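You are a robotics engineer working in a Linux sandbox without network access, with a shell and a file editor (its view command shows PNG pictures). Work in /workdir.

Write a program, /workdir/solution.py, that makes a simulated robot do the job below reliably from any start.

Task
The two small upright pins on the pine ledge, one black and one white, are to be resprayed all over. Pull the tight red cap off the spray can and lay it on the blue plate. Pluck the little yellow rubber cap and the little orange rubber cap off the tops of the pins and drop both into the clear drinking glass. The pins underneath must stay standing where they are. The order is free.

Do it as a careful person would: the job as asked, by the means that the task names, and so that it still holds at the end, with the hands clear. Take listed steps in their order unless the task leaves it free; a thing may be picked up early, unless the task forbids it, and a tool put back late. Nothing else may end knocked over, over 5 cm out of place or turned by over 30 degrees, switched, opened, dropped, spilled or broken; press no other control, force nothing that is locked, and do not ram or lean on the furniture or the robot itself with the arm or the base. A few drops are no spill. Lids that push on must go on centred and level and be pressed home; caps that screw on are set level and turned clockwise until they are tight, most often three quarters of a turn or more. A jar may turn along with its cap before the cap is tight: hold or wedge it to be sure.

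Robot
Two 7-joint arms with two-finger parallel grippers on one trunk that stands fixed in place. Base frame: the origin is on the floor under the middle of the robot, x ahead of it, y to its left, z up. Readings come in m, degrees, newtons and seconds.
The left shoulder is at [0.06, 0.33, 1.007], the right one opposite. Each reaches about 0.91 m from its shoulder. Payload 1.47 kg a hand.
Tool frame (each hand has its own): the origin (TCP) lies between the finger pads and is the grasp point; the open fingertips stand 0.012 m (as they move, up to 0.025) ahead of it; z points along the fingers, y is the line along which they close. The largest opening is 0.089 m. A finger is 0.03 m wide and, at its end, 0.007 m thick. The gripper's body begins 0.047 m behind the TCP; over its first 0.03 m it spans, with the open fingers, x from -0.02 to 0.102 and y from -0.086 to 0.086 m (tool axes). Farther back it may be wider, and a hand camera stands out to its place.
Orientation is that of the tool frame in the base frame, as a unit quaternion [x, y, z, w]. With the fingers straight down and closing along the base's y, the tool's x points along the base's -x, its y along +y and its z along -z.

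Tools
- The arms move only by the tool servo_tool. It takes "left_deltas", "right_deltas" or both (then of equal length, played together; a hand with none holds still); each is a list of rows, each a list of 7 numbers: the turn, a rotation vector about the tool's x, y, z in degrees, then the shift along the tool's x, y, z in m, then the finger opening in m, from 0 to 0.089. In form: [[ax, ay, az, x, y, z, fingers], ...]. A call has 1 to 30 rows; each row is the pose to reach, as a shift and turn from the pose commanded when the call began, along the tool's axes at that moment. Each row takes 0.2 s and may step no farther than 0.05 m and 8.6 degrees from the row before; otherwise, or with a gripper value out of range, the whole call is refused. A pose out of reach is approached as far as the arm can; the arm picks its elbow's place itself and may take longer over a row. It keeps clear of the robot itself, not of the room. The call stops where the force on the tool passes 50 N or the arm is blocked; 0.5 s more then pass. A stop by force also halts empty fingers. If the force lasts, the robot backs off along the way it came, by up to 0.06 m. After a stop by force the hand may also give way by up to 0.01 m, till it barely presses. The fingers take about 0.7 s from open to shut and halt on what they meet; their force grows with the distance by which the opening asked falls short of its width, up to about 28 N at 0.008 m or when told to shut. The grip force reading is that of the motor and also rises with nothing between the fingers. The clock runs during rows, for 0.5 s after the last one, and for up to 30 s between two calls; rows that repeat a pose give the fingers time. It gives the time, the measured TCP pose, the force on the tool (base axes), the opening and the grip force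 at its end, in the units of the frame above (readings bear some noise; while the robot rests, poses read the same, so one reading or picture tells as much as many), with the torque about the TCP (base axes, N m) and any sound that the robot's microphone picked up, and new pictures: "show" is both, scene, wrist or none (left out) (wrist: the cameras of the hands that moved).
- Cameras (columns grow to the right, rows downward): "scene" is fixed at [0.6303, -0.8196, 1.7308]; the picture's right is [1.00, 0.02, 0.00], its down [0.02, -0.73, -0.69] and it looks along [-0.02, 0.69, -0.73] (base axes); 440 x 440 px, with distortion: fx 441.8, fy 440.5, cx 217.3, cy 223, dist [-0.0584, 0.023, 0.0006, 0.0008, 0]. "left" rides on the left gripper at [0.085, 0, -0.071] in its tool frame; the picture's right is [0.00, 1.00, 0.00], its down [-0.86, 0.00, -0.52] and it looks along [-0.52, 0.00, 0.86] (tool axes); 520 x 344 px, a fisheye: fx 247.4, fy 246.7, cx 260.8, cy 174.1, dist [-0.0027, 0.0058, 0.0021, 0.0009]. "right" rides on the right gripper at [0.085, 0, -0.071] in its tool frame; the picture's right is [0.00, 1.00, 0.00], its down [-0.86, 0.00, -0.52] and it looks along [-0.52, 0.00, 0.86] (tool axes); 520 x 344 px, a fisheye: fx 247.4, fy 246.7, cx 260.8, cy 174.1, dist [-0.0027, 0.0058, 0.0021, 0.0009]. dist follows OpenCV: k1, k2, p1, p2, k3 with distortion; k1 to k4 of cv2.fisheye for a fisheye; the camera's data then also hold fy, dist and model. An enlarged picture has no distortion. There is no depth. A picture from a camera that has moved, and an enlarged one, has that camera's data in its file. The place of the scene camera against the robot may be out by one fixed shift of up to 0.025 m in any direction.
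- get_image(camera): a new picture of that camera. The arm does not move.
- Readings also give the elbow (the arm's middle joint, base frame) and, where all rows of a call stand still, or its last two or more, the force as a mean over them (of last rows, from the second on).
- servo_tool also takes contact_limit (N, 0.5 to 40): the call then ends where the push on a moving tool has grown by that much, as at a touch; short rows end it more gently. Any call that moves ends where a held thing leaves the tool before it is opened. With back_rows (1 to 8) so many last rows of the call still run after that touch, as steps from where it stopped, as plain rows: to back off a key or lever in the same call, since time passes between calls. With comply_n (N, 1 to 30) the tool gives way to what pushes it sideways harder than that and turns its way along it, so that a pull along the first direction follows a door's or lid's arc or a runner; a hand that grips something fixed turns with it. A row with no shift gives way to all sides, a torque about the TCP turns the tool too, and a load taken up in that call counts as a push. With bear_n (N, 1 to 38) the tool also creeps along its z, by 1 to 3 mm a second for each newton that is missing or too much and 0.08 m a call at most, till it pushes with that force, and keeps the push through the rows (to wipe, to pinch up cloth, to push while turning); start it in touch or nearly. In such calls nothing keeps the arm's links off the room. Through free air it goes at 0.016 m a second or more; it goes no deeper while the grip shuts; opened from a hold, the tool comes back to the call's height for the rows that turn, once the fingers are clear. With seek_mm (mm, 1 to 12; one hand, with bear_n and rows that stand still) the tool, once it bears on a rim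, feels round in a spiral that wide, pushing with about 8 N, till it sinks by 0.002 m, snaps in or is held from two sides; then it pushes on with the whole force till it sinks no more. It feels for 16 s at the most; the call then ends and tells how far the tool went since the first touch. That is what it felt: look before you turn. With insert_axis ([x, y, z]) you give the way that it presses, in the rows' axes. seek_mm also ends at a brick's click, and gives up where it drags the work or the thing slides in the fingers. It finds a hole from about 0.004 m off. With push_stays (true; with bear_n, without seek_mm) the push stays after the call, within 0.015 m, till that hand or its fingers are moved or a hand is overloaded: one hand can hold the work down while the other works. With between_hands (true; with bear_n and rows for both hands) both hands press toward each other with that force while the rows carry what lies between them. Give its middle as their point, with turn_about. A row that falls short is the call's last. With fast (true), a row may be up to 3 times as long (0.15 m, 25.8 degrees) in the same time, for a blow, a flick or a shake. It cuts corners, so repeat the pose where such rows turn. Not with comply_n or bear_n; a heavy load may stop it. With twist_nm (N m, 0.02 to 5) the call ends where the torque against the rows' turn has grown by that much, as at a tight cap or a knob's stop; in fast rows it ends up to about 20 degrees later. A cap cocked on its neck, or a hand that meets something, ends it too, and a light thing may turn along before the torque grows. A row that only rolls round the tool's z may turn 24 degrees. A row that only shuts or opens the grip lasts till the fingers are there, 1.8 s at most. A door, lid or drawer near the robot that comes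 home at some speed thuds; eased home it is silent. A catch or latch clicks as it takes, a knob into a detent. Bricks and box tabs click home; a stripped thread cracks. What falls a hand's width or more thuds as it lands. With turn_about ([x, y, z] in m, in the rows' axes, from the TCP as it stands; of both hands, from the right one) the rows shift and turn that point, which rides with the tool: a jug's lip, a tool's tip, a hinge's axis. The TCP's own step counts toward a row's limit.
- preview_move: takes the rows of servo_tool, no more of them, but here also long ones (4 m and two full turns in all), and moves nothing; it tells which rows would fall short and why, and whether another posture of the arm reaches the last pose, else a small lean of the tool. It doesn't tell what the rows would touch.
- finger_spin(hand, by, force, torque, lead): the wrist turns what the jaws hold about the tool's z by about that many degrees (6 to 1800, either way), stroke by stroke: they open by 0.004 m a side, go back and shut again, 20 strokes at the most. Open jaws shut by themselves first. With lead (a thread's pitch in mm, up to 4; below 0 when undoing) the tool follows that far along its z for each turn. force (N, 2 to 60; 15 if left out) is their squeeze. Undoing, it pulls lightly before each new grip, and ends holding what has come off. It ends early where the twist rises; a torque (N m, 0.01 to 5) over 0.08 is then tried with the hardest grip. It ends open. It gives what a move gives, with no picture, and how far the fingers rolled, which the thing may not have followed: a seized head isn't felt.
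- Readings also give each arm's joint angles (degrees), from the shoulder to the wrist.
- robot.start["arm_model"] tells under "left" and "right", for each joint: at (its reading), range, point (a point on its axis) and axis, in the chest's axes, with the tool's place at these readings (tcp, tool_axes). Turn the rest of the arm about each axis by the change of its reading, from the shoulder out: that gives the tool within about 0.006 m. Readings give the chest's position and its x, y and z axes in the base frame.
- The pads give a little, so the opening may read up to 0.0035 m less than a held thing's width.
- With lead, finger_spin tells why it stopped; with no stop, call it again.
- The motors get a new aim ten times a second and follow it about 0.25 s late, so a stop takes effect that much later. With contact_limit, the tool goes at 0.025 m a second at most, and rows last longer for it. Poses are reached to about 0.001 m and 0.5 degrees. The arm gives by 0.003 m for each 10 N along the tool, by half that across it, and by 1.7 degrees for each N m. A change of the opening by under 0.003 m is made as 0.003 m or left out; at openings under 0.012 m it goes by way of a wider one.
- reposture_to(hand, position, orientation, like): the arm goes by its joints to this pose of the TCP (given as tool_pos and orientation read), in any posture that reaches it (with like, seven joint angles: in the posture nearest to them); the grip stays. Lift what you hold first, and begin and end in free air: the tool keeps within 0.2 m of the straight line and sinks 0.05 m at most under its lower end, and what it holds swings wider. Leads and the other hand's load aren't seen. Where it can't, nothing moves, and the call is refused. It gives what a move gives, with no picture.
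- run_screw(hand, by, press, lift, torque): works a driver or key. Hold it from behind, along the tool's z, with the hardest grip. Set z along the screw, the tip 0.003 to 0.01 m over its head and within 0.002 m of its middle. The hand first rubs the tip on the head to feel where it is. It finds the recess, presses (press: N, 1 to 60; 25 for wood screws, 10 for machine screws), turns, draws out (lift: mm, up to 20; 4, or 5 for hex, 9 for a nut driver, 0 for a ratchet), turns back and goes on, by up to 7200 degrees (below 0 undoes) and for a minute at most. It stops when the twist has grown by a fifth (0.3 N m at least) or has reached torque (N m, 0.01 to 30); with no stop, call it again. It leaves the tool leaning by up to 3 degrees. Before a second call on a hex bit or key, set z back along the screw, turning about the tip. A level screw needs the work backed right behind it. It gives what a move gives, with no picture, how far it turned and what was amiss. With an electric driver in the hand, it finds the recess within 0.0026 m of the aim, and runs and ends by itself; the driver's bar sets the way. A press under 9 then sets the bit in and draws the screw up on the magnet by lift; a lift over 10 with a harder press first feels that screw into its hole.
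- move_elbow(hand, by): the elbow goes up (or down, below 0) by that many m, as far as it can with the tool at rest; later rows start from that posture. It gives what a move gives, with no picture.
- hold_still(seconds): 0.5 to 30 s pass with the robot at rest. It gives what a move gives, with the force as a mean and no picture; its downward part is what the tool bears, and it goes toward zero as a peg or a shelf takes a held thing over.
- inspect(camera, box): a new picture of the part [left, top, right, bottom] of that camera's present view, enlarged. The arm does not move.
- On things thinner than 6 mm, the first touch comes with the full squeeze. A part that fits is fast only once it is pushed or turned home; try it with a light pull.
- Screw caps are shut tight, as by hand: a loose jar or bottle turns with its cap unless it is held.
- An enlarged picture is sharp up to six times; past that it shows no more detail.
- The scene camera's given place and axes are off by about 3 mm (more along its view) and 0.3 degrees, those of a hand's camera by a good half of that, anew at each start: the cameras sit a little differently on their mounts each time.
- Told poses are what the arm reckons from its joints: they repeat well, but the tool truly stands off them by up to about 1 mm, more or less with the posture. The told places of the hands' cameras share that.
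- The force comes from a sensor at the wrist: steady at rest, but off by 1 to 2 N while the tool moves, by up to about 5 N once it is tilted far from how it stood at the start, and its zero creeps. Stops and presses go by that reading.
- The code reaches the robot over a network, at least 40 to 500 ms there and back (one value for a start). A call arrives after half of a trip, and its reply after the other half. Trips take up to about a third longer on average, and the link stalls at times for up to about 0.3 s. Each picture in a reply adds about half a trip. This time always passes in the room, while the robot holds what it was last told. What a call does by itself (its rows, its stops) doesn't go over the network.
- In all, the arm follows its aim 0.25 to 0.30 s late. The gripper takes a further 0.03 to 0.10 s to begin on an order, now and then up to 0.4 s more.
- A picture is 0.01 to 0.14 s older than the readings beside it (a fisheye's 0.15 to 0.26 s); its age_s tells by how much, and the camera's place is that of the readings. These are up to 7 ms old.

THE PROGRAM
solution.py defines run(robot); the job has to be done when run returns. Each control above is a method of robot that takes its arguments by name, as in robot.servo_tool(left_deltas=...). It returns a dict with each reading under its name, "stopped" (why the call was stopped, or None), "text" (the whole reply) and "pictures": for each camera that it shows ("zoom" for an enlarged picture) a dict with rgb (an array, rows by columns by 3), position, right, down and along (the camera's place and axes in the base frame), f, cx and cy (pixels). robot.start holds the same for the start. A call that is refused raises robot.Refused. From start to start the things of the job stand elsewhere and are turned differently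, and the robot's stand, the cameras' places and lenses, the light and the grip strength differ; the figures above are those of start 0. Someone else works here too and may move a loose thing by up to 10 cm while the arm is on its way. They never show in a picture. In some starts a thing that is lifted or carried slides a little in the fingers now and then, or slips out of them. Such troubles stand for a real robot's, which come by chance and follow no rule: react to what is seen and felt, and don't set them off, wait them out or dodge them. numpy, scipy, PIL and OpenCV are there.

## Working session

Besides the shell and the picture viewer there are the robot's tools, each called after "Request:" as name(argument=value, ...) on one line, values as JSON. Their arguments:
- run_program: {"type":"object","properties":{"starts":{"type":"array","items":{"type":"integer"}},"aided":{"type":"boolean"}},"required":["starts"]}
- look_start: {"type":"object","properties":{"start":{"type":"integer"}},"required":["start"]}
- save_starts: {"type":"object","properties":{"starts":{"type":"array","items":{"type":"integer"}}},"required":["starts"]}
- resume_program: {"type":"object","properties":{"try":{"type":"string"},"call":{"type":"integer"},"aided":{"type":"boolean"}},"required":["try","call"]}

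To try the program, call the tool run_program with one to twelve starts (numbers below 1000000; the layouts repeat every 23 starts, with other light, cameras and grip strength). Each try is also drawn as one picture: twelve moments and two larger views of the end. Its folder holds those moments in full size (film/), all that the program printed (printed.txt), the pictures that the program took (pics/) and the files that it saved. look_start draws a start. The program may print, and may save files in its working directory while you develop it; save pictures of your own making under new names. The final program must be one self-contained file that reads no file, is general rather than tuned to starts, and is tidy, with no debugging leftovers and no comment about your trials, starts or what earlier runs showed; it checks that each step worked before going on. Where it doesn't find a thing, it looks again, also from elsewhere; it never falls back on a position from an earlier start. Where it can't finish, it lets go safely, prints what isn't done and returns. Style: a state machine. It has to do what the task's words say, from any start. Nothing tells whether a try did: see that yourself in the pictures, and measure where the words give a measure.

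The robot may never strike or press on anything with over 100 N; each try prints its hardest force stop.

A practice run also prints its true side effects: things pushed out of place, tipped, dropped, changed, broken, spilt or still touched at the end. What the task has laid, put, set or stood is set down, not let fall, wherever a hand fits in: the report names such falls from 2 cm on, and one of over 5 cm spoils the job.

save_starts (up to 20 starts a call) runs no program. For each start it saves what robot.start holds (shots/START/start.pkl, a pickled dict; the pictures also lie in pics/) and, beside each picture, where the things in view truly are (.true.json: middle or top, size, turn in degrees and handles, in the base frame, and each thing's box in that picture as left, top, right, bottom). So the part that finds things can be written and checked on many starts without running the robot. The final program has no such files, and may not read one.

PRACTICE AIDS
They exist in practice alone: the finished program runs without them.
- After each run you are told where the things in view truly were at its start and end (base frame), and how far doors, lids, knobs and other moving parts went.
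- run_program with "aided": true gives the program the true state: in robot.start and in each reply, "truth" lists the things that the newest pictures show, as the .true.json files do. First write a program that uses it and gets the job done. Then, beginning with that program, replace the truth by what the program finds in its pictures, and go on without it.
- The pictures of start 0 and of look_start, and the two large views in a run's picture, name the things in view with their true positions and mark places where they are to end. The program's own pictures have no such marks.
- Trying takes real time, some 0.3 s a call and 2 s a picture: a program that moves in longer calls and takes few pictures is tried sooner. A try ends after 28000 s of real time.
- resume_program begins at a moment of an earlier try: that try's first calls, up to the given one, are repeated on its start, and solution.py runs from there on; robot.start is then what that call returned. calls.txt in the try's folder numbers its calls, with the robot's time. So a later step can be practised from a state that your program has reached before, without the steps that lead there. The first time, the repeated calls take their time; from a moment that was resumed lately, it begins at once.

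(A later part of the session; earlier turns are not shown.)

```bash
cd /workdir; cat > dump.py <<'E'
import json,glob,sys,pickle
import numpy as np
for s in sys.argv[1:]:
    st=pickle.load(open(f'shots/{s}/start.pkl','rb'))
    seen={}
    for c in ['scene','left','right']:
        for t in json.load(open(f'shots/{s}/pics/000_{c}.true.json'))['things']:
            seen.setdefault((t['name'],tuple(t['centre'])),(t,[]))[1].append(c)
    o=f'{s:>2} '
    for k,(t,c) in sorted(seen.items()):
        if t['name'] in('masking cap','lid'): continue
        o+=f"{t['name'].split()[-1]}({t['centre'][0]:.3f},{t['centre'][1]:.3f}) "
    sizes={(t['name'],tuple(t['size']),tuple(t['foot_top_z'])) for t,c in seen.values()}
    print(o, 'cam',np.round(st['pictures']['scene']['position'],2), 'L',np.round(st['left_tool_pos'],2),'R',np.round(st['right_tool_pos'],2))
    allsz=globals().setdefault('allsz',set()); allsz|=sizes
for a in sorted(allsz): print(a)
E
python3 dump.py $(seq 0 31)
python3 -c "
from PIL import Image
W=Image.new('RGB',(440*4,440*3))
for i in range(12):
    W.paste(Image.open(f'shots/{i+12}/pics/000_scene.png'),(i%4*440,i//4*440))
W.save('pics/m_scene2.png')
"
```

```text
 0 pin(0.720,-0.206) pin(0.720,-0.126) plate(0.833,-0.372) can(0.865,-0.042) tumbler(0.879,-0.198)  cam [ 0.63 -0.82  1.73] L [0.31 0.1  1.28] R [ 0.34 -0.2   1.26]
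 1 pin(0.720,-0.220) pin(0.720,-0.140) plate(0.771,-0.374) can(0.698,-0.035) tumbler(0.856,-0.057)  cam [ 0.73 -0.9   1.63] L [0.31 0.09 1.27] R [ 0.34 -0.19  1.2 ]
 2 pin(0.720,-0.157) pin(0.720,-0.077) plate(0.897,-0.418) can(0.740,0.049) tumbler(0.873,-0.130)  cam [ 0.42 -0.78  1.85] L [0.29 0.51 1.27] R [ 0.33 -0.21  1.21]
 3 pin(0.720,-0.085) pin(0.720,-0.005) plate(0.838,-0.368) can(0.714,0.126) tumbler(0.863,-0.108)  cam [ 0.32 -0.78  1.75] L [0.27 0.53 1.28] R [ 0.31 -0.09  1.28]
 4 pin(0.720,-0.119) pin(0.720,-0.039) plate(0.799,-0.308) can(0.816,0.103) tumbler(0.920,-0.061)  cam [0.45 0.48 1.69] L [0.35 0.18 1.24] R [ 0.3  -0.1   1.28]
 5 pin(0.720,-0.264) pin(0.720,-0.184) plate(0.829,-0.441) can(0.869,0.019) tumbler(0.800,-0.238)  cam [0.49 0.27 1.8 ] L [0.37 0.11 1.24] R [ 0.31 -0.23  1.2 ]
 6 pin(0.720,-0.246) pin(0.720,-0.166) plate(0.754,-0.423) can(0.722,-0.034) tumbler(0.835,-0.138)  cam [ 0.54 -0.95  1.54] L [0.37 0.12 1.24] R [ 0.4  -0.28  1.24]
 7 pin(0.720,-0.203) pin(0.720,-0.123) plate(0.818,-0.373) can(0.878,0.082) tumbler(0.906,-0.105)  cam [ 0.24 -0.53  1.95] L [0.29 0.52 1.29] R [ 0.34 -0.2   1.22]
 8 pin(0.751,-0.090) pin(0.751,-0.010) plate(0.814,-0.314) can(0.922,0.243) tumbler(0.839,-0.011)  cam [0.87 1.   1.72] L [0.34 0.2  1.26] R [ 0.37 -0.13  1.21]
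 9 tub(0.595,0.283) pin(0.570,-0.052) pin(0.570,0.028) plate(0.743,-0.109) can(0.628,0.103) tumbler(0.770,0.137)  cam [0.56 0.49 1.7 ] L [0.34 0.2  1.25] R [ 0.31 -0.09  1.27]
10 tub(0.745,0.065) tub(0.748,0.190) pin(0.720,-0.270) pin(0.720,-0.190) plate(0.892,-0.423) can(0.743,-0.125) tumbler(0.867,-0.097)  cam [0.35 0.42 1.58] L [0.38 0.1  1.18] R [ 0.33 -0.22  1.2 ]
11 pin(0.720,-0.140) pin(0.720,-0.060) plate(0.818,-0.410) can(0.910,0.174) tumbler(0.832,-0.155)  cam [0.93 0.56 2.1 ] L [0.35 0.17 1.21] R [ 0.36 -0.15  1.24]
12 pin(0.770,-0.154) pin(0.770,-0.074) plate(0.857,-0.382) can(0.887,0.047) tumbler(0.937,-0.162)  cam [ 0.89 -0.7   1.72] L [0.37 0.13 1.2 ] R [ 0.29 -0.14  1.28]
13 pin(0.720,-0.223) pin(0.720,-0.143) plate(0.867,-0.443) can(0.809,-0.073) tumbler(0.796,-0.200)  cam [ 0.79 -0.99  1.59] L [0.31 0.08 1.28] R [ 0.33 -0.21  1.28]
14 pin(0.720,-0.077) pin(0.720,0.003) plate(0.890,-0.368) can(0.755,0.111) tumbler(0.883,0.037)  cam [ 0.3  -0.8   1.63] L [0.36 0.16 1.26] R [ 0.36 -0.16  1.22]
15 tub(0.691,0.484) tub(0.697,0.359) tub(0.697,0.734) tub(0.701,0.609) pin(0.670,-0.226) pin(0.670,-0.146) plate(0.751,-0.382) can(0.901,0.013) tumbler(0.872,-0.193)  cam [0.18 0.72 1.69] L [0.39 0.56 1.17] R [ 0.33 -0.21  1.23]
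16 tub(0.745,0.141) pin(0.720,-0.194) pin(0.720,-0.114) plate(0.813,-0.376) can(0.718,0.021) tumbler(0.827,-0.143)  cam [0.97 0.26 1.74] L [0.37 0.12 1.17] R [ 0.33 -0.2   1.25]
17 tub(0.595,0.363) pin(0.570,0.028) pin(0.570,0.108) plate(0.613,-0.158) can(0.580,0.179) tumbler(0.788,-0.146)  cam [ 0.71 -0.74  1.95] L [0.36 0.16 1.23] R [ 0.31 -0.08  1.25]
18 tub(0.741,0.474) tub(0.742,0.849) tub(0.747,0.724) tub(0.751,0.599) pin(0.720,-0.236) pin(0.720,-0.156) plate(0.775,-0.406) can(0.865,0.071) tumbler(0.868,-0.133)  cam [ 0.78 -0.71  1.81] L [0.47 0.64 1.17] R [ 0.3  -0.12  1.26]
19 pin(0.770,-0.186) pin(0.770,-0.106) plate(0.889,-0.420) can(0.770,-0.006) tumbler(0.880,-0.051)  cam [ 0.46 -0.92  1.69] L [0.3  0.11 1.27] R [ 0.34 -0.2   1.27]
20 pin(0.720,-0.248) pin(0.720,-0.168) plate(0.852,-0.409) can(0.897,0.078) tumbler(0.930,-0.157)  cam [0.31 0.3  1.8 ] L [0.3  0.12 1.26] R [ 0.33 -0.21  1.22]
21 tub(0.741,0.487) tub(0.751,0.612) pin(0.720,-0.223) pin(0.720,-0.143) plate(0.763,-0.431) can(0.854,-0.024) tumbler(0.839,-0.217)  cam [ 0.59 -0.67  1.86] L [0.39 0.55 1.17] R [ 0.31 -0.24  1.2 ]
22 pin(0.670,-0.173) pin(0.670,-0.093) plate(0.756,-0.363) can(0.844,0.149) tumbler(0.889,-0.004)  cam [0.94 0.38 1.75] L [0.35 0.17 1.26] R [ 0.37 -0.14  1.23]
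23 pin(0.720,-0.206) pin(0.720,-0.126) plate(0.833,-0.372) can(0.865,-0.042) tumbler(0.879,-0.198)  cam [0.34 0.4  1.56] L [0.39 0.06 1.23] R [ 0.35 -0.18  1.24]
24 tub(0.745,0.115) pin(0.720,-0.220) pin(0.720,-0.140) plate(0.771,-0.374) can(0.698,-0.035) tumbler(0.856,-0.057)  cam [ 0.53 -0.78  1.7 ] L [0.38 0.07 1.17] R [ 0.29 -0.14  1.29]
25 pin(0.720,-0.157) pin(0.720,-0.077) plate(0.897,-0.418) can(0.740,0.049) tumbler(0.873,-0.130)  cam [0.37 0.67 1.9 ] L [0.37 0.58 1.22] R [ 0.36 -0.15  1.2 ]
26 pin(0.720,-0.085) pin(0.720,-0.005) plate(0.838,-0.368) can(0.714,0.126) tumbler(0.863,-0.108)  cam [0.37 0.36 1.79] L [0.3  0.12 1.28] R [ 0.37 -0.13  1.25]
27 pin(0.720,-0.119) pin(0.720,-0.039) plate(0.799,-0.308) can(0.816,0.103) tumbler(0.920,-0.061)  cam [0.24 0.5  1.58] L [0.3  0.12 1.28] R [ 0.3  -0.12  1.28]
28 pin(0.720,-0.264) pin(0.720,-0.184) plate(0.829,-0.441) can(0.869,0.019) tumbler(0.800,-0.238)  cam [0.54 0.32 2.08] L [0.39 0.55 1.21] R [ 0.29 -0.14  1.3 ]
29 tub(0.745,0.089) pin(0.720,-0.246) pin(0.720,-0.166) plate(0.754,-0.423) can(0.722,-0.034) tumbler(0.835,-0.138)  cam [1.04 0.19 1.64] L [0.38 0.08 1.17] R [ 0.31 -0.24  1.25]
30 pin(0.720,-0.203) pin(0.720,-0.123) plate(0.818,-0.373) can(0.878,0.082) tumbler(0.906,-0.105)  cam [0.8  0.82 1.81] L [0.36 0.15 1.26] R [ 0.34 -0.2   1.27]
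31 pin(0.751,-0.090) pin(0.751,-0.010) plate(0.814,-0.314) can(0.922,0.243) tumbler(0.839,-0.011)  cam [1.13 0.85 1.62] L [0.33 0.63 1.21] R [ 0.3  -0.12  1.29]
('fixings tub', (0.116, 0.124, 0.1), (0.885, 0.985))
('lid', (0.066, 0.066, 0.051), (1.032, 1.084))
('masking cap', (0.024, 0.023, 0.02), (0.915, 0.935))
('plunger pin', (0.022, 0.022, 0.03), (0.885, 0.915))
('side plate', (0.2, 0.197, 0.02), (0.885, 0.905))
('spray can', (0.066, 0.066, 0.179), (0.885, 1.064))
('tumbler', (0.08, 0.078, 0.092), (0.885, 0.977))
```

View /workdir/pics/m_scene2.png

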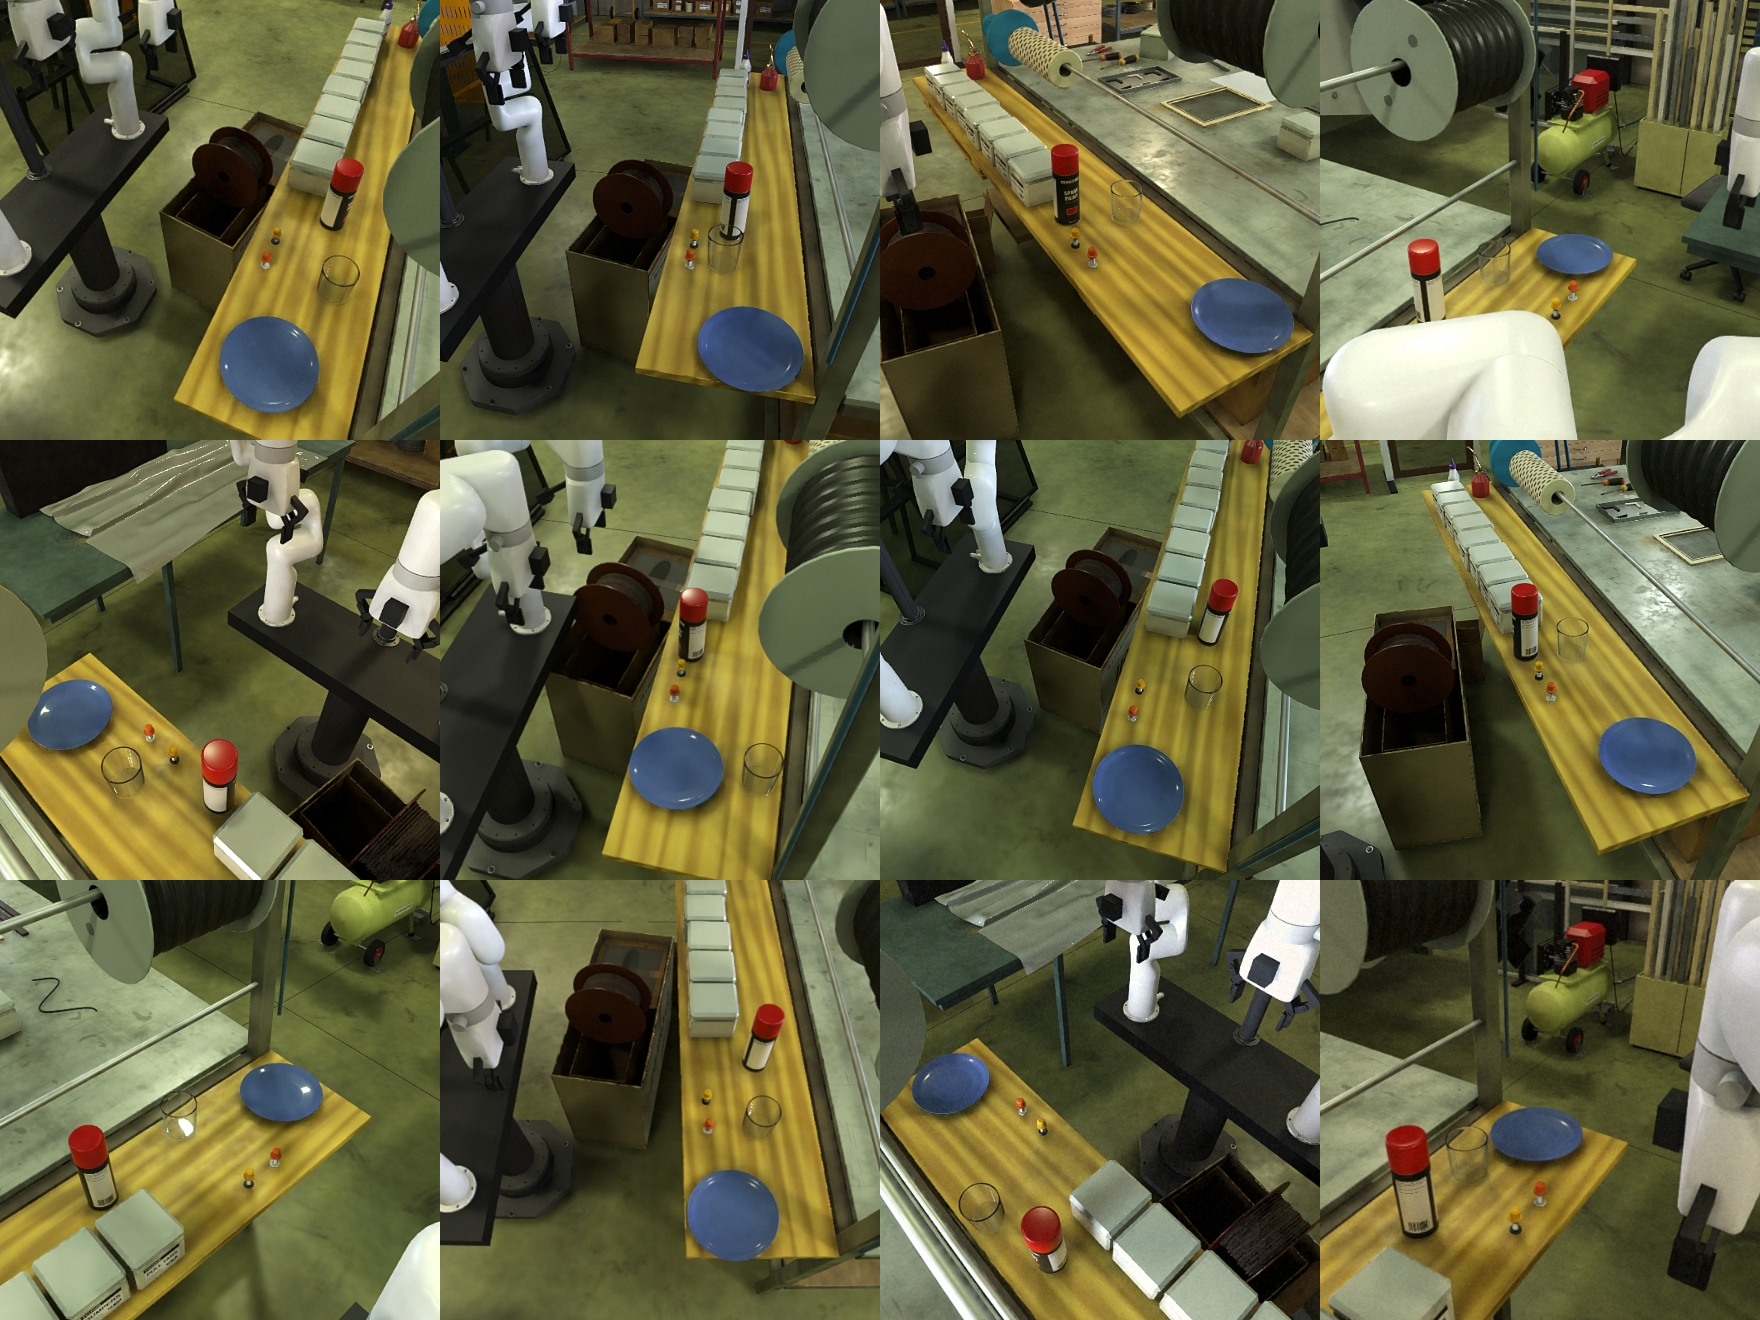

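```bash
mkdir -p /workdir/dev; cd /workdir
cat > dev/kin.py <<'E'
import numpy as np
from scipy.spatial.transform import Rotation as Rot

def rot(axis, ang):
    x,y,z=axis; c,s=np.cos(ang),np.sin(ang); C=1-c
    return np.array([[c+x*x*C,x*y*C-z*s,x*z*C+y*s],[y*x*C+z*s,c+y*y*C,y*z*C-x*s],[z*x*C-y*s,z*y*C+x*s,c+z*z*C]])

class Arm:
    def __init__(self,start,hand):
        m=start['arm_model'][hand]
        C=np.array(start['chest axes']).T; c=np.array(start['chest position'])
        self.at=np.radians(m['at']); self.lo,self.hi=np.radians(m['range']).T
        self.pt=np.array(m['point'])@C.T+c
        ax=np.array(m['axis'])@C.T; self.ax=ax/np.linalg.norm(ax,axis=1)[:,None]
        self.tcp=C@np.array(m['tcp'])+c
        self.R=Rot.from_matrix(C@np.array(m['tool_axes']).T).as_matrix()
    def fk(self,q):
        R=np.eye(3); t=np.zeros(3); P=[];A=[]
        for i in range(7):
            P.append(R@self.pt[i]+t); A.append(R@self.ax[i])
            Ri=rot(self.ax[i],q[i]-self.at[i])
            t=t+R@(self.pt[i]-Ri@self.pt[i]); R=R@Ri
        return R@self.tcp+t,R@self.R,np.array(P),np.array(A)
    def ik(self,p,R,q0,n=200):
        q=np.array(q0,float)
        for _ in range(n):
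            t,Rt,P,A=self.fk(q)
            e=np.r_[p-t,0.25*Rot.from_matrix(R@Rt.T).as_rotvec()]
            if np.linalg.norm(e)<1e-4: break
            J=np.vstack([np.cross(A,t-P).T,0.25*A.T])
            dq=J.T@np.linalg.solve(J@J.T+1e-4*np.eye(6),e)
            dq*=min(1,0.2/np.abs(dq).max())
            q=np.clip(q+dq,self.lo,self.hi)
        return q,np.linalg.norm(e)

def tool(az,pitch,roll=0):
    """z heads to azimuth az, pitched down; roll 0: camera on top."""
    a,p=np.radians([az,pitch])
    z=np.array([np.cos(a)*np.cos(p),np.sin(a)*np.cos(p),-np.sin(p)])
    y=np.array([np.sin(a),-np.cos(a),0]); x=np.cross(y,z)
    return np.c_[x,y,z]@rot([0,0,1],np.radians(roll))
E
cd dev; python3 -c "
from kin import *
import pickle
np.set_printoptions(precision=4,suppress=True)
s=pickle.load(open('../shots/0/start.pkl','rb'))
print(tool(0,0))
for h in ['left','right']:
    a=Arm(s,h)
    t,R,P,A=a.fk(np.zeros(7)); print(h,t,'\n',R,'\n',P,'\n',A)
    for k in range(1,6):
        s2=pickle.load(open(f'../shots/{k}/start.pkl','rb'))
        print(a.fk(np.radians(s2[h+'_joint angles']))[0]-s2[h+'_tool_pos'], s2[h+'_joint angles'])
    for p,R in [([.6,-.2 if h=='right' else .2,1.1],tool(10 if h=='right' else -10,30)),([.72,-.2 if h=='right' else .2,0.925],tool(10 if h=='right' else -10,45))]:
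        q,e=a.ik(np.array(p),R,np.radians([10,0,0,70,0,30,0])); print(np.degrees(q),e)
"

```

```text
[[ 0.  0.  1.]
 [ 0. -1.  0.]
 [ 1.  0.  0.]]
left [-0.0406  0.3302  1.8892] 
 [[-1.     -0.0004  0.0001]
 [ 0.0004 -1.      0.0002]
 [ 0.0001  0.0002  1.    ]] 
 [[ 0.0602  0.3301  1.0069]
 [ 0.0602  0.3301  1.0069]
 [ 0.0603  0.3301  1.2999]
 [ 0.1128  0.33    1.2999]
 [ 0.0353  0.3301  1.6424]
 [ 0.0353  0.3301  1.6424]
 [-0.0406  0.3301  1.7394]] 
 [[ 0.      0.     -1.    ]
 [ 0.0003  1.      0.    ]
 [ 0.      0.     -1.    ]
 [ 0.0004  1.     -0.    ]
 [-0.0001 -0.     -1.    ]
 [ 0.0004  1.     -0.0001]
 [-0.0001 -0.0002 -1.    ]]
[-0.0002 -0.0002  0.    ] [39.6, -12.6, 3.6, 78.8, 0.8, 113.8, -136.6]
[ 0.0005 -0.     -0.0002] [-56.1, -21.4, 10.6, 84.6, 4.4, 116.4, 135.7]
[ 0.     -0.0001 -0.0006] [-43.9, -19.3, 0.1, 81.1, 0.0, 118.3, 136.2]
[-0.0002  0.     -0.0003] [43.3, -20.0, -10.6, 90.1, -3.8, 109.6, -148.1]
[ 0.0003  0.0001 -0.0004] [40.8, -9.4, -5.2, 81.6, -0.9, 107.8, -144.6]
[ -5.781  -13.9085  17.0722 140.2816 -10.6602  -7.1009  14.5097] 4.210724783701997e-05
[ 12.1755  23.0604  -2.4647 116.3028  -9.5592  -4.4159  10.1652] 2.407083669825419e-05
right [-0.0411 -0.3298  1.8893] 
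 [[-1.     -0.0004 -0.0001]
 [ 0.0004 -1.      0.0001]
 [-0.0001  0.0001  1.    ]] 
 [[ 0.06   -0.3299  1.0069]
 [ 0.06   -0.3299  1.0069]
 [ 0.06   -0.3299  1.2999]
 [ 0.1124 -0.33    1.2999]
 [ 0.0349 -0.3299  1.6425]
 [ 0.0349 -0.3299  1.6425]
 [-0.041  -0.3298  1.7395]] 
 [[ 0.      0.      1.    ]
 [ 0.0005  1.      0.    ]
 [-0.0001  0.      1.    ]
 [ 0.0005  1.     -0.    ]
 [-0.      0.      1.    ]
 [ 0.0005  1.     -0.0001]
 [-0.0001  0.0001  1.    ]]
[-0.0003 -0.0001 -0.0004] [68.2, -31.0, -25.8, 103.1, -13.5, 105.0, -137.9]
[-0.0004  0.0006 -0.0003] [69.4, -32.8, -26.0, 101.3, -14.5, 108.2, -137.6]
[-0.0003  0.0001 -0.0003] [38.1, -10.8, 4.6, 73.9, 1.0, 116.9, -136.9]
[ 0.0003 -0.0001  0.0003] [40.3, -13.8, 1.9, 78.1, 0.5, 115.7, -137.5]
[ 0.0001 -0.0003 -0.0001] [65.2, -37.9, -23.3, 106.0, -14.9, 109.0, -138.6]
[ -5.6901 -13.8718  17.0147 140.2437 -10.6289  -7.087   14.4408] 4.206186121937117e-05
[ 12.1747  23.0864  -2.416  116.2564  -9.4531  -4.3874  10.0365] 2.2641576638910367e-05
```

```bash
cd /workdir; cat > dev/ctl.py <<'E'
import pickle
np.set_printoptions(precision=4,suppress=True,linewidth=160)
class Ctl:
    def __init__(s,robot):
        s.r=robot; s.st=dict(robot.start); s.grip={h:min(0.089,s.st[h+'_finger_gap']) for h in('left','right')}
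        s.truth=s.st.get('truth')
    def upd(s,r,tag=''):
        s.st.update(r)
        if tag: print('--',tag,'\n',r['text'])
        return r
    def pose(s,h):
        return np.array(s.st[h+'_tool_pos']),Rot.from_quat(s.st[h+'_orientation']).as_matrix()
    def rows(s,h,p,R,g,step=0.03,hold=0):
        p0,R0=s.pose(h)
        d=R0.T@(np.array(p)-p0); rv=Rot.from_matrix(R0.T@R).as_rotvec(degrees=True)
        n=int(max(1,np.ceil(np.linalg.norm(d)/step),np.ceil(np.linalg.norm(rv)/8)))
        n=min(n,30-hold)
        rows=[[*map(float,rv*k/n),*map(float,d*k/n),g] for k in range(1,n+1)]
        return rows+[rows[-1]]*hold
    def move(s,h,p,R,g=None,step=0.03,hold=0,tag='',**kw):
        if g is not None: s.grip[h]=g
        r=s.upd(s.r.servo_tool(**{h+'_deltas':s.rows(h,p,R,s.grip[h],step,hold)},**kw),tag)
        s.brief(h,p); return r
    def brief(s,h,p=None):
        st=s.st
        print(f"t={st['clock']:.1f} {h} pos",np.array(st[h+'_tool_pos']),'err',None if p is None else np.round((np.array(st[h+'_tool_pos'])-p)*1000,1),'F',st[h+'_contact_force'],'T',st[h+'_wrist_torque'],'gap',st[h+'_finger_gap'],'gf',st[h+'_grasp_force'],'q',st[h+'_joint angles'],'stop',st['stopped'])
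    def fingers(s,h,g,n=1,tag=''):
        s.grip[h]=g
        r=s.upd(s.r.servo_tool(**{h+'_deltas':[[0,0,0,0,0,0,g]]*n}),tag); s.brief(h); return r
    def post(s,h,p,R,like=None,tag=''):
        kw={} if like is None else {'like':[float(x) for x in like]}
        r=s.upd(s.r.reposture_to(hand=h,position=[float(x) for x in p],orientation=[float(x) for x in Rot.from_matrix(R).as_quat()],**kw),tag)
        s.brief(h,p); return r
    def pic(s,c):
        return s.upd(s.r.get_image(camera=c))['pictures'][c]
    def zoom(s,c,p,half):
        pic=s.st['pictures'].get(c) or s.pic(c)
        u,v=project(pic,np.array([p]))[0]
        return s.r.inspect(camera=c,box=[int(u-half),int(v-half),int(u+half),int(v+half)])
def project(c,P):
    d=np.asarray(P,float)-np.asarray(c['position']); x=d@np.asarray(c['right']); y=d@np.asarray(c['down']); z=d@np.asarray(c['along'])
    k=c.get('dist'); fy=c.get('fy',c['f'])
    if c.get('model')=='fisheye':
        r=np.hypot(x,y)+1e-12; t=np.arctan2(r,z); t2=t*t
        sc=t*(1+t2*(k[0]+t2*(k[1]+t2*(k[2]+t2*k[3]))))/r; a,b=x*sc,y*sc
    else:
        a,b=x/z,y/z
        if c.get('model')=='radial':
            r2=a*a+b*b; g=1+r2*(k[0]+r2*(k[1]+r2*k[4]))
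            a,b=a*g+2*k[2]*a*b+k[3]*(r2+2*a*a),b*g+k[2]*(r2+2*b*b)+2*k[3]*a*b
    return np.stack([c['cx']+c['f']*a,c['cy']+fy*b],-1)
E
cat > dev/e1.py <<'E'
def run(robot):
    c=Ctl(robot)
    print(robot.start.get('truth'))
    A={h:Arm(robot.start,h) for h in('left','right')}
    def post(h,p,R,tag=''):
        q,e=A[h].ik(np.array(p),R,np.radians([0,0,0,100,0,10,0])); print('ik',np.degrees(q),e)
        return c.post(h,p,R,np.degrees(q),tag)
    z=c.zoom('scene',[0.72,-0.166,0.91],35); print({k:v for k,v in z['pictures']['zoom'].items() if k!='rgb'},z['pictures']['zoom']['rgb'].shape); print(z['text'])
    post('right',[0.58,-0.28,1.22],tool(10,15),'post right')
    post('left',[0.58,0.25,1.22],tool(-15,15))
    c.pic('right'); c.pic('left'); c.pic('scene')
    P=np.array([0.72,-0.206,0.926]); R=tool(10,40)
    c.move('right',P-R[:,2]*0.10,R,0.045,show='both',tag='pre')
    c.zoom('right',P,43)
    c.move('right',P-R[:,2]*0.003,R,0.045,step=0.015,show='both',contact_limit=6,tag='at')
    c.zoom('scene',P,50)
    for g in (0.026,0.022,0.019,0.016):
        c.fingers('right',g,3)
    c.pic('right')
    p,_=c.pose('right')
    for k in range(1,9):
        c.move('right',p+[0,0,0.0015*k],R,hold=2)
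    c.move('right',p+[0,0,0.05],R,hold=2,show='both',tag='up')
    c.zoom('scene',P,50)
    print(c.st.get('truth'))
E
cat dev/kin.py dev/ctl.py dev/e1.py > solution.py
```

```text
(no output)
```

Request:
run_program(starts=[0], aided=true)

```text
start 0: the program ran to its end; ended at 34 s after 25 calls; force stops 0; side effects: masking cap is still touched; picture: runs/003_start0/film.png
truly, at the start (base frame, m): spray can middle [0.865, -0.042, 0.974], turned 102.0 degrees; side plate middle [0.833, -0.372, 0.895], turned -177.0 degrees; masking cap middle [0.72, -0.126, 0.925], turned 180.0 degrees; tumbler middle [0.879, -0.198, 0.931], turned -83.0 degrees; masking cap middle [0.72, -0.206, 0.925], turned 180.0 degrees; plunger pin middle [0.72, -0.126, 0.9], turned 180.0 degrees; plunger pin middle [0.72, -0.206, 0.9], turned 180.0 degrees
truly, at the end (base frame, m): spray can middle [0.865, -0.042, 0.974], turned 102.0 degrees; side plate middle [0.833, -0.372, 0.895], turned -177.0 degrees; masking cap middle [0.72, -0.126, 0.925], turned 180.0 degrees; tumbler middle [0.879, -0.198, 0.931], turned -83.0 degrees; masking cap middle [0.719, -0.205, 0.975], turned -179.0 degrees; plunger pin middle [0.72, -0.126, 0.9], turned 180.0 degrees; plunger pin middle [0.72, -0.206, 0.9], turned -180.0 degrees; lid middle [0.865, -0.042, 1.058], turned 102.0 degrees; fixings tub middle [0.748, 0.254, 0.935], turned -90.0 degrees; fixings tub middle [0.745, 0.129, 0.935], turned -90.0 degrees; fixings tub middle [0.747, 0.379, 0.935], turned -91.0 degrees; fixings tub middle [0.741, 0.504, 0.935], turned -90.0 degrees
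s: [34.3, -26.2, -17.6, 139.2, 29.1, -11.0, -35.3]
left_elbow: [-0.0011, 0.3909, 1.2918]
right_tool_pos: [0.7167, -0.2064, 0.9772]
right_orientation: [0.903, 0.078, 0.421, -0.036]
right_contact_force: [0.0, -0.2, 0.4]
right_mean force: [0.01, -0.08, 0.42]
right_wrist_torque: [0.02, 0.05, 0.05]
right_finger_gap: 0.0224
right_grasp_force: 14.9
right_joint angles: [18.3, 17.6, -4.6, 118.0, 21.3, -5.8, -17.7]
right_elbow: [0.1929, -0.2909, 1.2699]
right joints allow a turn about the tool's z of: [240.0, -240.0]
chest position: [0.0001, 0.0001, 1.0069]
chest axes: [[1.0, 0.0, 0.0], [0.0, 1.0, 0.0], [0.0, 0.0, 1.0]]
t=33.8 right pos [ 0.7167 -0.2064  0.9772] err [-0.3 -0.2  0.2] F [0.0, -0.2, 0.4] T [0.02, 0.05, 0.05] gap 0.0224 gf 14.9 q [18.3, 17.6, -4.6, 118.0, 21.3, -5.8, -17.7] stop None
[{'name': 'spray can', 'centre': [0.865, -0.042, 0.974], 'size': [0.066, 0.066, 0.179], 'yaw': 102.0, 'tilt': 0, 'foot_top_z': [0.885, 1.064]}, {'name': 'side plate', 'centre': [0.833, -0.372, 0.895], 'size': [0.2, 0.197, 0.02], 'yaw': -177.0, 'tilt': 0, 'foot_top_z': [0.885, 0.905]}, {'name': 'masking cap', 'centre': [0.72, -0.126, 0.925], 'size': [0.024, 0.023, 0.02], 'yaw': 180.0, 'tilt': 0, 'foot_top_z': [0.915, 0.935]}, {'name': 'tumbler', 'centre': [0.879, -0.198, 0.931], 'size': [0.08, 0.078, 0.092], 'yaw': -83.0, 'tilt': 0, 'foot_top_z': [0.885, 0.977]}, {'name': 'masking cap', 'centre': [0.719, -0.205, 0.975], 'size': [0.024, 0.023, 0.02], 'yaw': -179.0, 'tilt': 0, 'foot_top_z': [0.965, 0.985]}, {'name': 'plunger pin', 'centre': [0.72, -0.126, 0.9], 'size': [0.022, 0.022, 0.03], 'yaw': 180.0, 'tilt': 0, 'foot_top_z': [0.885, 0.915]}, {'name': 'plunger pin', 'centre': [0.72, -0.206, 0.9], 'size': [0.022, 0.022, 0.03], 'yaw': -180.0, 'tilt': 0, 'foot_top_z': [0.885, 0.915]}, {'name':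 'lid', 'centre': [0.865, -0.042, 1.058], 'size': [0.066, 0.066, 0.051], 'yaw': 102.0, 'tilt': 0, 'foot_top_z': [1.032, 1.084]}, {'name': 'fixings tub', 'centre': [0.748, 0.254, 0.935], 'size': [0.116, 0.124, 0.1], 'yaw': -90.0, 'tilt': 0, 'foot_top_z': [0.885, 0.985]}, {'name': 'fixings tub', 'centre': [0.745, 0.129, 0.935], 'size': [0.116, 0.124, 0.1], 'yaw': -90.0, 'tilt': 0, 'foot_top_z': [0.885, 0.985]}, {'name': 'fixings tub', 'centre': [0.747, 0.379, 0.935], 'size': [0.116, 0.124, 0.1], 'yaw': -91.0, 'tilt': 0, 'foot_top_z': [0.885, 0.985]}, {'name': 'fixings tub', 'centre': [0.741, 0.504, 0.935], 'size': [0.116, 0.124, 0.1], 'yaw': -90.0, 'tilt': 0, 'foot_top_z': [0.885, 0.985]}]
```

```bash
cd /workdir/runs/003_start0; ls . pics film; cat calls.txt | cut -c1-150; grep '^t=\|^ik' printed.txt | cut -c1-200; sed -n 2,8p printed.txt | cut -c1-600; grep -n -A22 -- '-- at' printed.txt
```

```text
.:
calls.txt
film
film.png
pics
printed.txt
solution.py

film:
00_0s.png
01_7s.png
02_8s.png
03_8s.png
04_10s.png
05_15s.png
06_22s.png
07_27s.png
08_32s.png
09_32s.png
10_34s.png
11_34s.png

pics:
000_left.json
000_left.png
000_right.json
000_right.png
000_scene.json
000_scene.png
001_zoom.json
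001_zoom.png
005_right.json
005_right.png
006_left.json
006_left.png
007_scene.json
007_scene.png
008_right.json
008_right.png
008_scene.json
008_scene.png
009_zoom.json
009_zoom.png
010_right.json
010_right.png
010_scene.json
010_scene.png
011_zoom.json
011_zoom.png
017_right.json
017_right.png
028_right.json
028_right.png
028_scene.json
028_scene.png
029_zoom.json
029_zoom.png
1 0.1 s inspect
2 3.5 s reposture_to
3 7.0 s reposture_to
4 7.2 s get_image
5 7.5 s get_image
6 7.8 s get_image
7 10.3 s servo_tool
8 10.7 s inspect
9 15.3 s servo_tool
10 15.6 s inspect
11 17.2 s servo_tool
12 18.9 s servo_tool
13 20.2 s servo_tool
14 21.7 s servo_tool
15 21.8 s get_image
16 23.2 s servo_tool
17 24.5 s servo_tool
18 25.8 s servo_tool
19 27.1 s servo_tool
20 28.4 s servo_tool
21 29.7 s servo_tool
22 31.0 s servo_tool
23 32.3 s servo_tool
24 33.8 s servo_tool
25 34.1 s inspect
ik [ 24.1535 -26.1408 -12.9533 140.762   20.1557 -11.1504 -24.6639] 6.08765527674163e-05
t=3.5 right pos [ 0.5796 -0.2804  1.2203] err [-0.4 -0.4  0.3] F [0.0, 0.5, 0.9] T [-0.03, 0.13, -0.03] gap 0.0889 gf 0.0 q [24.6, -26.3, -12.9, 140.4, 23.1, -10.6, -27.5] stop None
ik [ 34.1736 -26.3212 -17.7798 139.3623  27.6867 -10.8791 -33.9812] 6.441226569682319e-06
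t=7.0 left pos [0.58   0.2502 1.2197] err [ 0.   0.2 -0.3] F [0.3, -0.2, -0.1] T [0.01, 0.0, 0.0] gap 0.0889 gf 0.0 q [34.4, -26.2, -17.7, 139.2, 29.1, -11.0, -35.3] stop None
t=10.3 right pos [ 0.647  -0.2183  0.9911] err [2.4 1.  0.8] F [-0.1, -0.5, 0.6] T [0.04, 0.05, 0.08] gap 0.0452 gf 0.1 q [27.1, 4.7, -11.8, 133.1, 25.1, -8.8, -20.6] stop None
t=15.3 right pos [ 0.7169 -0.2062  0.927 ] err [-0.8  0.2 -0.9] F [-0.2, -0.2, 0.5] T [0.01, 0.03, 0.05] gap 0.0452 gf 0.0 q [9.6, 23.4, 5.1, 119.1, 20.1, -13.0, -18.0] stop None
t=17.2 right pos [ 0.717  -0.2063  0.927 ] err None F [-0.2, -0.2, 0.5] T [0.01, 0.02, 0.05] gap 0.0262 gf 0.0 q [9.6, 23.4, 5.1, 119.1, 20.1, -13.0, -18.0] stop None
t=18.9 right pos [ 0.717  -0.2062  0.927 ] err None F [-0.2, -0.3, 0.6] T [0.03, 0.04, 0.06] gap 0.0232 gf 2.1 q [9.6, 23.4, 5.1, 119.1, 20.1, -13.0, -18.0] stop stopped in row 3 (right hand): the hel
t=20.2 right pos [ 0.717  -0.2062  0.927 ] err None F [-0.2, -0.3, 0.6] T [0.01, 0.02, 0.05] gap 0.0228 gf 8.7 q [9.6, 23.4, 5.1, 119.1, 20.1, -13.0, -18.0] stop None
t=21.7 right pos [ 0.717  -0.2062  0.927 ] err None F [-0.2, -0.2, 0.6] T [0.01, 0.03, 0.05] gap 0.0224 gf 15.5 q [9.6, 23.4, 5.1, 119.1, 20.1, -13.0, -18.0] stop None
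t=23.2 right pos [ 0.7169 -0.2064  0.9282] err [-0.1 -0.2 -0.3] F [-0.2, -0.3, 0.4] T [0.03, 0.05, 0.04] gap 0.0224 gf 14.9 q [10.7, 23.3, 4.0, 119.3, 20.4, -13.5, -18.3] stop None
t=24.5 right pos [ 0.7169 -0.2063  0.9307] err [-0.1 -0.1  0.7] F [-0.3, -0.2, 0.4] T [0.02, 0.03, 0.04] gap 0.0224 gf 15.4 q [9.9, 22.9, 4.6, 119.0, 19.9, -12.3, -18.4] stop None
t=25.8 right pos [ 0.7169 -0.2063  0.9313] err [-0.1 -0.1 -0.2] F [-0.3, -0.3, 0.3] T [0.03, 0.02, 0.05] gap 0.0224 gf 15.2 q [9.6, 22.9, 5.1, 119.3, 20.1, -13.2, -18.0] stop None
t=27.1 right pos [ 0.7172 -0.206   0.9332] err [0.2 0.2 0.2] F [-0.2, -0.2, 0.3] T [0.03, 0.02, 0.05] gap 0.0224 gf 15.2 q [11.6, 22.6, 3.1, 118.9, 20.7, -12.0, -18.3] stop None
t=28.4 right pos [ 0.717  -0.2058  0.9344] err [ 0.   0.4 -0.1] F [-0.2, -0.4, 0.3] T [0.04, 0.03, 0.06] gap 0.0224 gf 15.0 q [10.1, 22.5, 4.5, 119.0, 20.0, -11.9, -18.5] stop None
t=29.7 right pos [ 0.7174 -0.2067  0.9363] err [ 0.4 -0.5  0.3] F [-0.3, 0.0, 0.6] T [-0.01, 0.06, 0.01] gap 0.0224 gf 15.1 q [11.1, 22.4, 3.5, 119.1, 20.5, -12.5, -18.4] stop None
t=31.0 right pos [ 0.7165 -0.2056  0.9374] err [-0.5  0.6 -0.1] F [-0.1, -0.3, 0.3] T [0.03, 0.03, 0.05] gap 0.0224 gf 15.5 q [12.2, 22.0, 2.4, 119.0, 21.0, -11.5, -18.4] stop None
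t=32.3 right pos [ 0.7174 -0.2068  0.9384] err [ 0.4 -0.6 -0.6] F [-0.2, -0.2, 0.4] T [0.02, 0.04, 0.04] gap 0.0224 gf 15.3 q [12.0, 22.0, 2.5, 118.8, 20.9, -11.3, -18.4] stop None
t=33.8 right pos [ 0.7167 -0.2064  0.9772] err [-0.3 -0.2  0.2] F [0.0, -0.2, 0.4] T [0.02, 0.05, 0.05] gap 0.0224 gf 14.9 q [18.3, 17.6, -4.6, 118.0, 21.3, -5.8, -17.7] stop None
{'position': array([ 0.6303, -0.8196,  1.7308]), 'right': array([0.9997, 0.0238, 0.    ]), 'down': array([ 0.0173, -0.7269, -0.6865]), 'along': array([-0.0163,  0.6863, -0.7271]), 'f': 2761.1, 'cx': -53.8, 'cy': -12.7, 'age_s': 0.036} (440, 440, 3)
6.25 times; it has an f, cx and cy of its own
ik [ 24.1535 -26.1408 -12.9533 140.762   20.1557 -11.1504 -24.6639] 6.08765527674163e-05
-- post right 
 clock: 3.5
left_tool_pos: [0.306, 0.0959, 1.2846]
left_orientation: [0.0, 1.0, 0.001, 0.002]
50:-- at 
51- clock: 15.3
52-left_tool_pos: [0.5801, 0.2497, 1.2197]
53-left_orientation: [0.787, -0.104, 0.604, 0.079]
54-left_contact_force: [0.4, 0.1, -0.3]
55-left_wrist_torque: [-0.01, -0.01, -0.06]
56-left_finger_gap: 0.0889
57-left_grasp_force: 0.0
58-left_joint angles: [34.3, -26.2, -17.5, 139.2, 29.1, -11.0, -35.3]
59-left_elbow: [-0.0011, 0.3909, 1.2918]
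60-right_tool_pos: [0.7169, -0.2062, 0.927]
61-right_orientation: [0.904, 0.076, 0.419, -0.039]
62-right_contact_force: [-0.2, -0.2, 0.5]
63-right_wrist_torque: [0.01, 0.03, 0.05]
64-right_finger_gap: 0.0452
65-right_grasp_force: 0.0
66-right_joint angles: [9.6, 23.4, 5.1, 119.1, 20.1, -13.0, -18.0]
67-right_elbow: [0.2208, -0.298, 1.2551]
68-right joints allow a turn about the tool's z of: [330.0, -330.0]
69-chest position: [0.0001, 0.0001, 1.0069]
70-chest axes: [[1.0, 0.0, 0.0], [0.0, 1.0, 0.0], [0.0, 0.0, 1.0]]
71-t=15.3 right pos [ 0.7169 -0.2062  0.927 ] err [-0.8  0.2 -0.9] F [-0.2, -0.2, 0.5] T [0.01, 0.03, 0.05] gap 0.0452 gf 0.0 q [9.6, 23.4, 5.1, 119.1, 20.1, -13.0, -18.0] stop None
72-t=17.2 right pos [ 0.717  -0.2063  0.927 ] err None F [-0.2, -0.2, 0.5] T [0.01, 0.02, 0.05] gap 0.0262 gf 0.0 q [9.6, 23.4, 5.1, 119.1, 20.1, -13.0, -18.0] stop None
```

View /workdir/runs/003_start0/film.png

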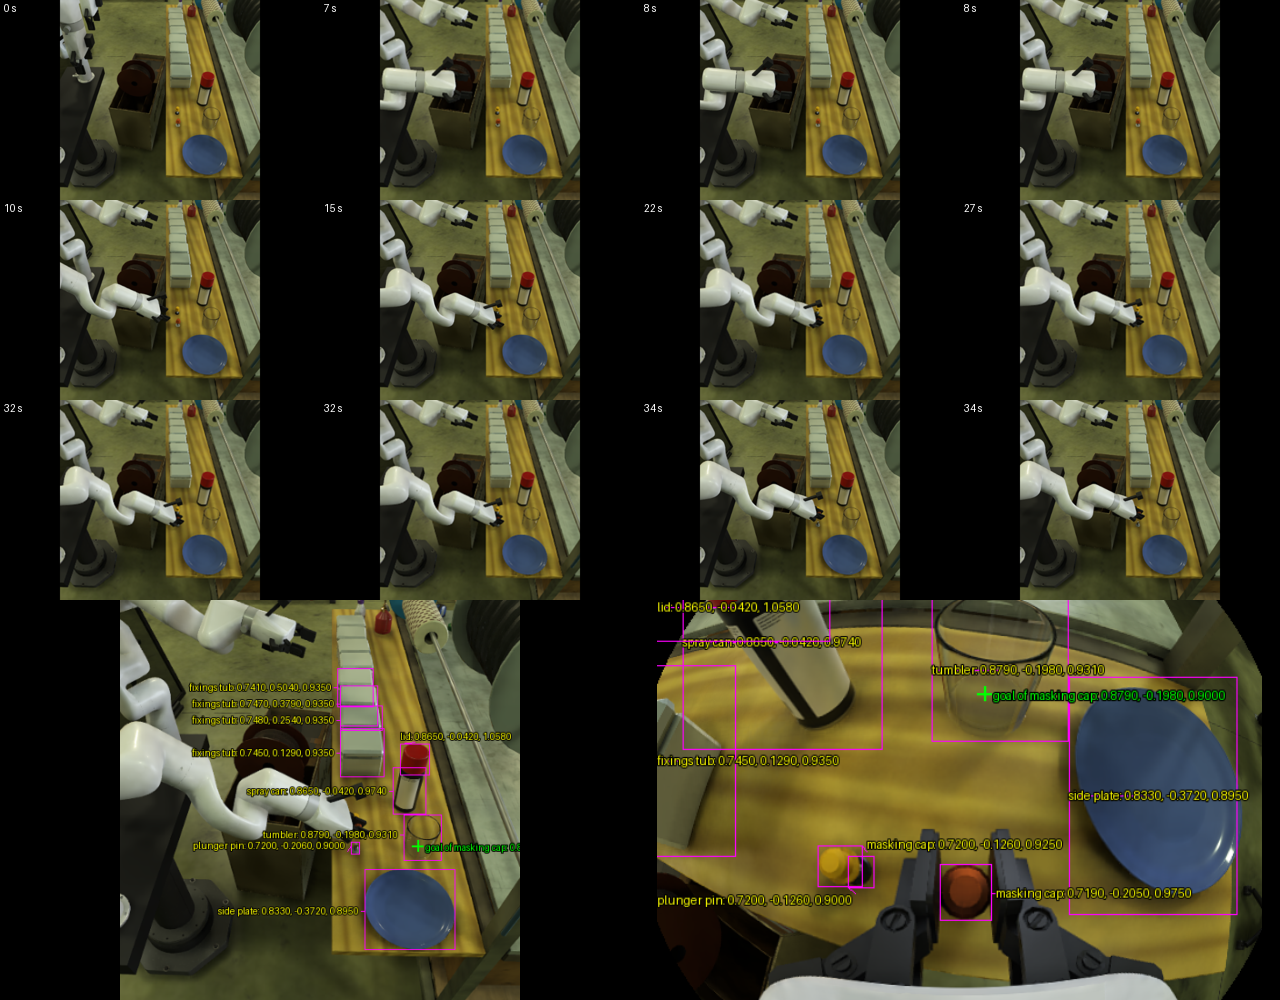

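```bash
cd /workdir; cat > dev/mont.py <<'E'
import sys
from PIL import Image
def mont(files,out,cols=3,scale=1):
    ims=[Image.open(f).convert('RGB') for f in files]
    ims=[i.resize((int(i.width*scale),int(i.height*scale)),Image.LANCZOS) for i in ims]
    w=max(i.width for i in ims);h=max(i.height for i in ims)
    W=Image.new('RGB',(w*cols,h*((len(ims)+cols-1)//cols)))
    for k,i in enumerate(ims): W.paste(i,(k%cols*w,k//cols*h))
    W.save(out)
if __name__=='__main__': mont(sys.argv[4:],sys.argv[1],int(sys.argv[2]),float(sys.argv[3]))
E
R=runs/003_start0/pics; python3 dev/mont.py pics/a.png 3 1 $R/001_zoom.png $R/009_zoom.png $R/011_zoom.png $R/005_right.png $R/006_left.png $R/008_right.png $R/010_right.png $R/017_right.png $R/029_zoom.png; grep -h "stopped in row" runs/003_start0/printed.txt | cut -c170-; cat $R/009_zoom.json
```

```text
 in row 3 (right hand): the held thing left the tool; the commanded pose is now the measured one
{"position": [0.646, -0.2184, 1.1013], "right": [0.1704, -0.9854, 0.002], "down": [-0.9307, -0.1616, -0.328], "along": [0.3235, 0.0539, -0.9447], "f": 1449.9, "cx": 264.7, "cy": 364.7, "age_s": 0.216}
```

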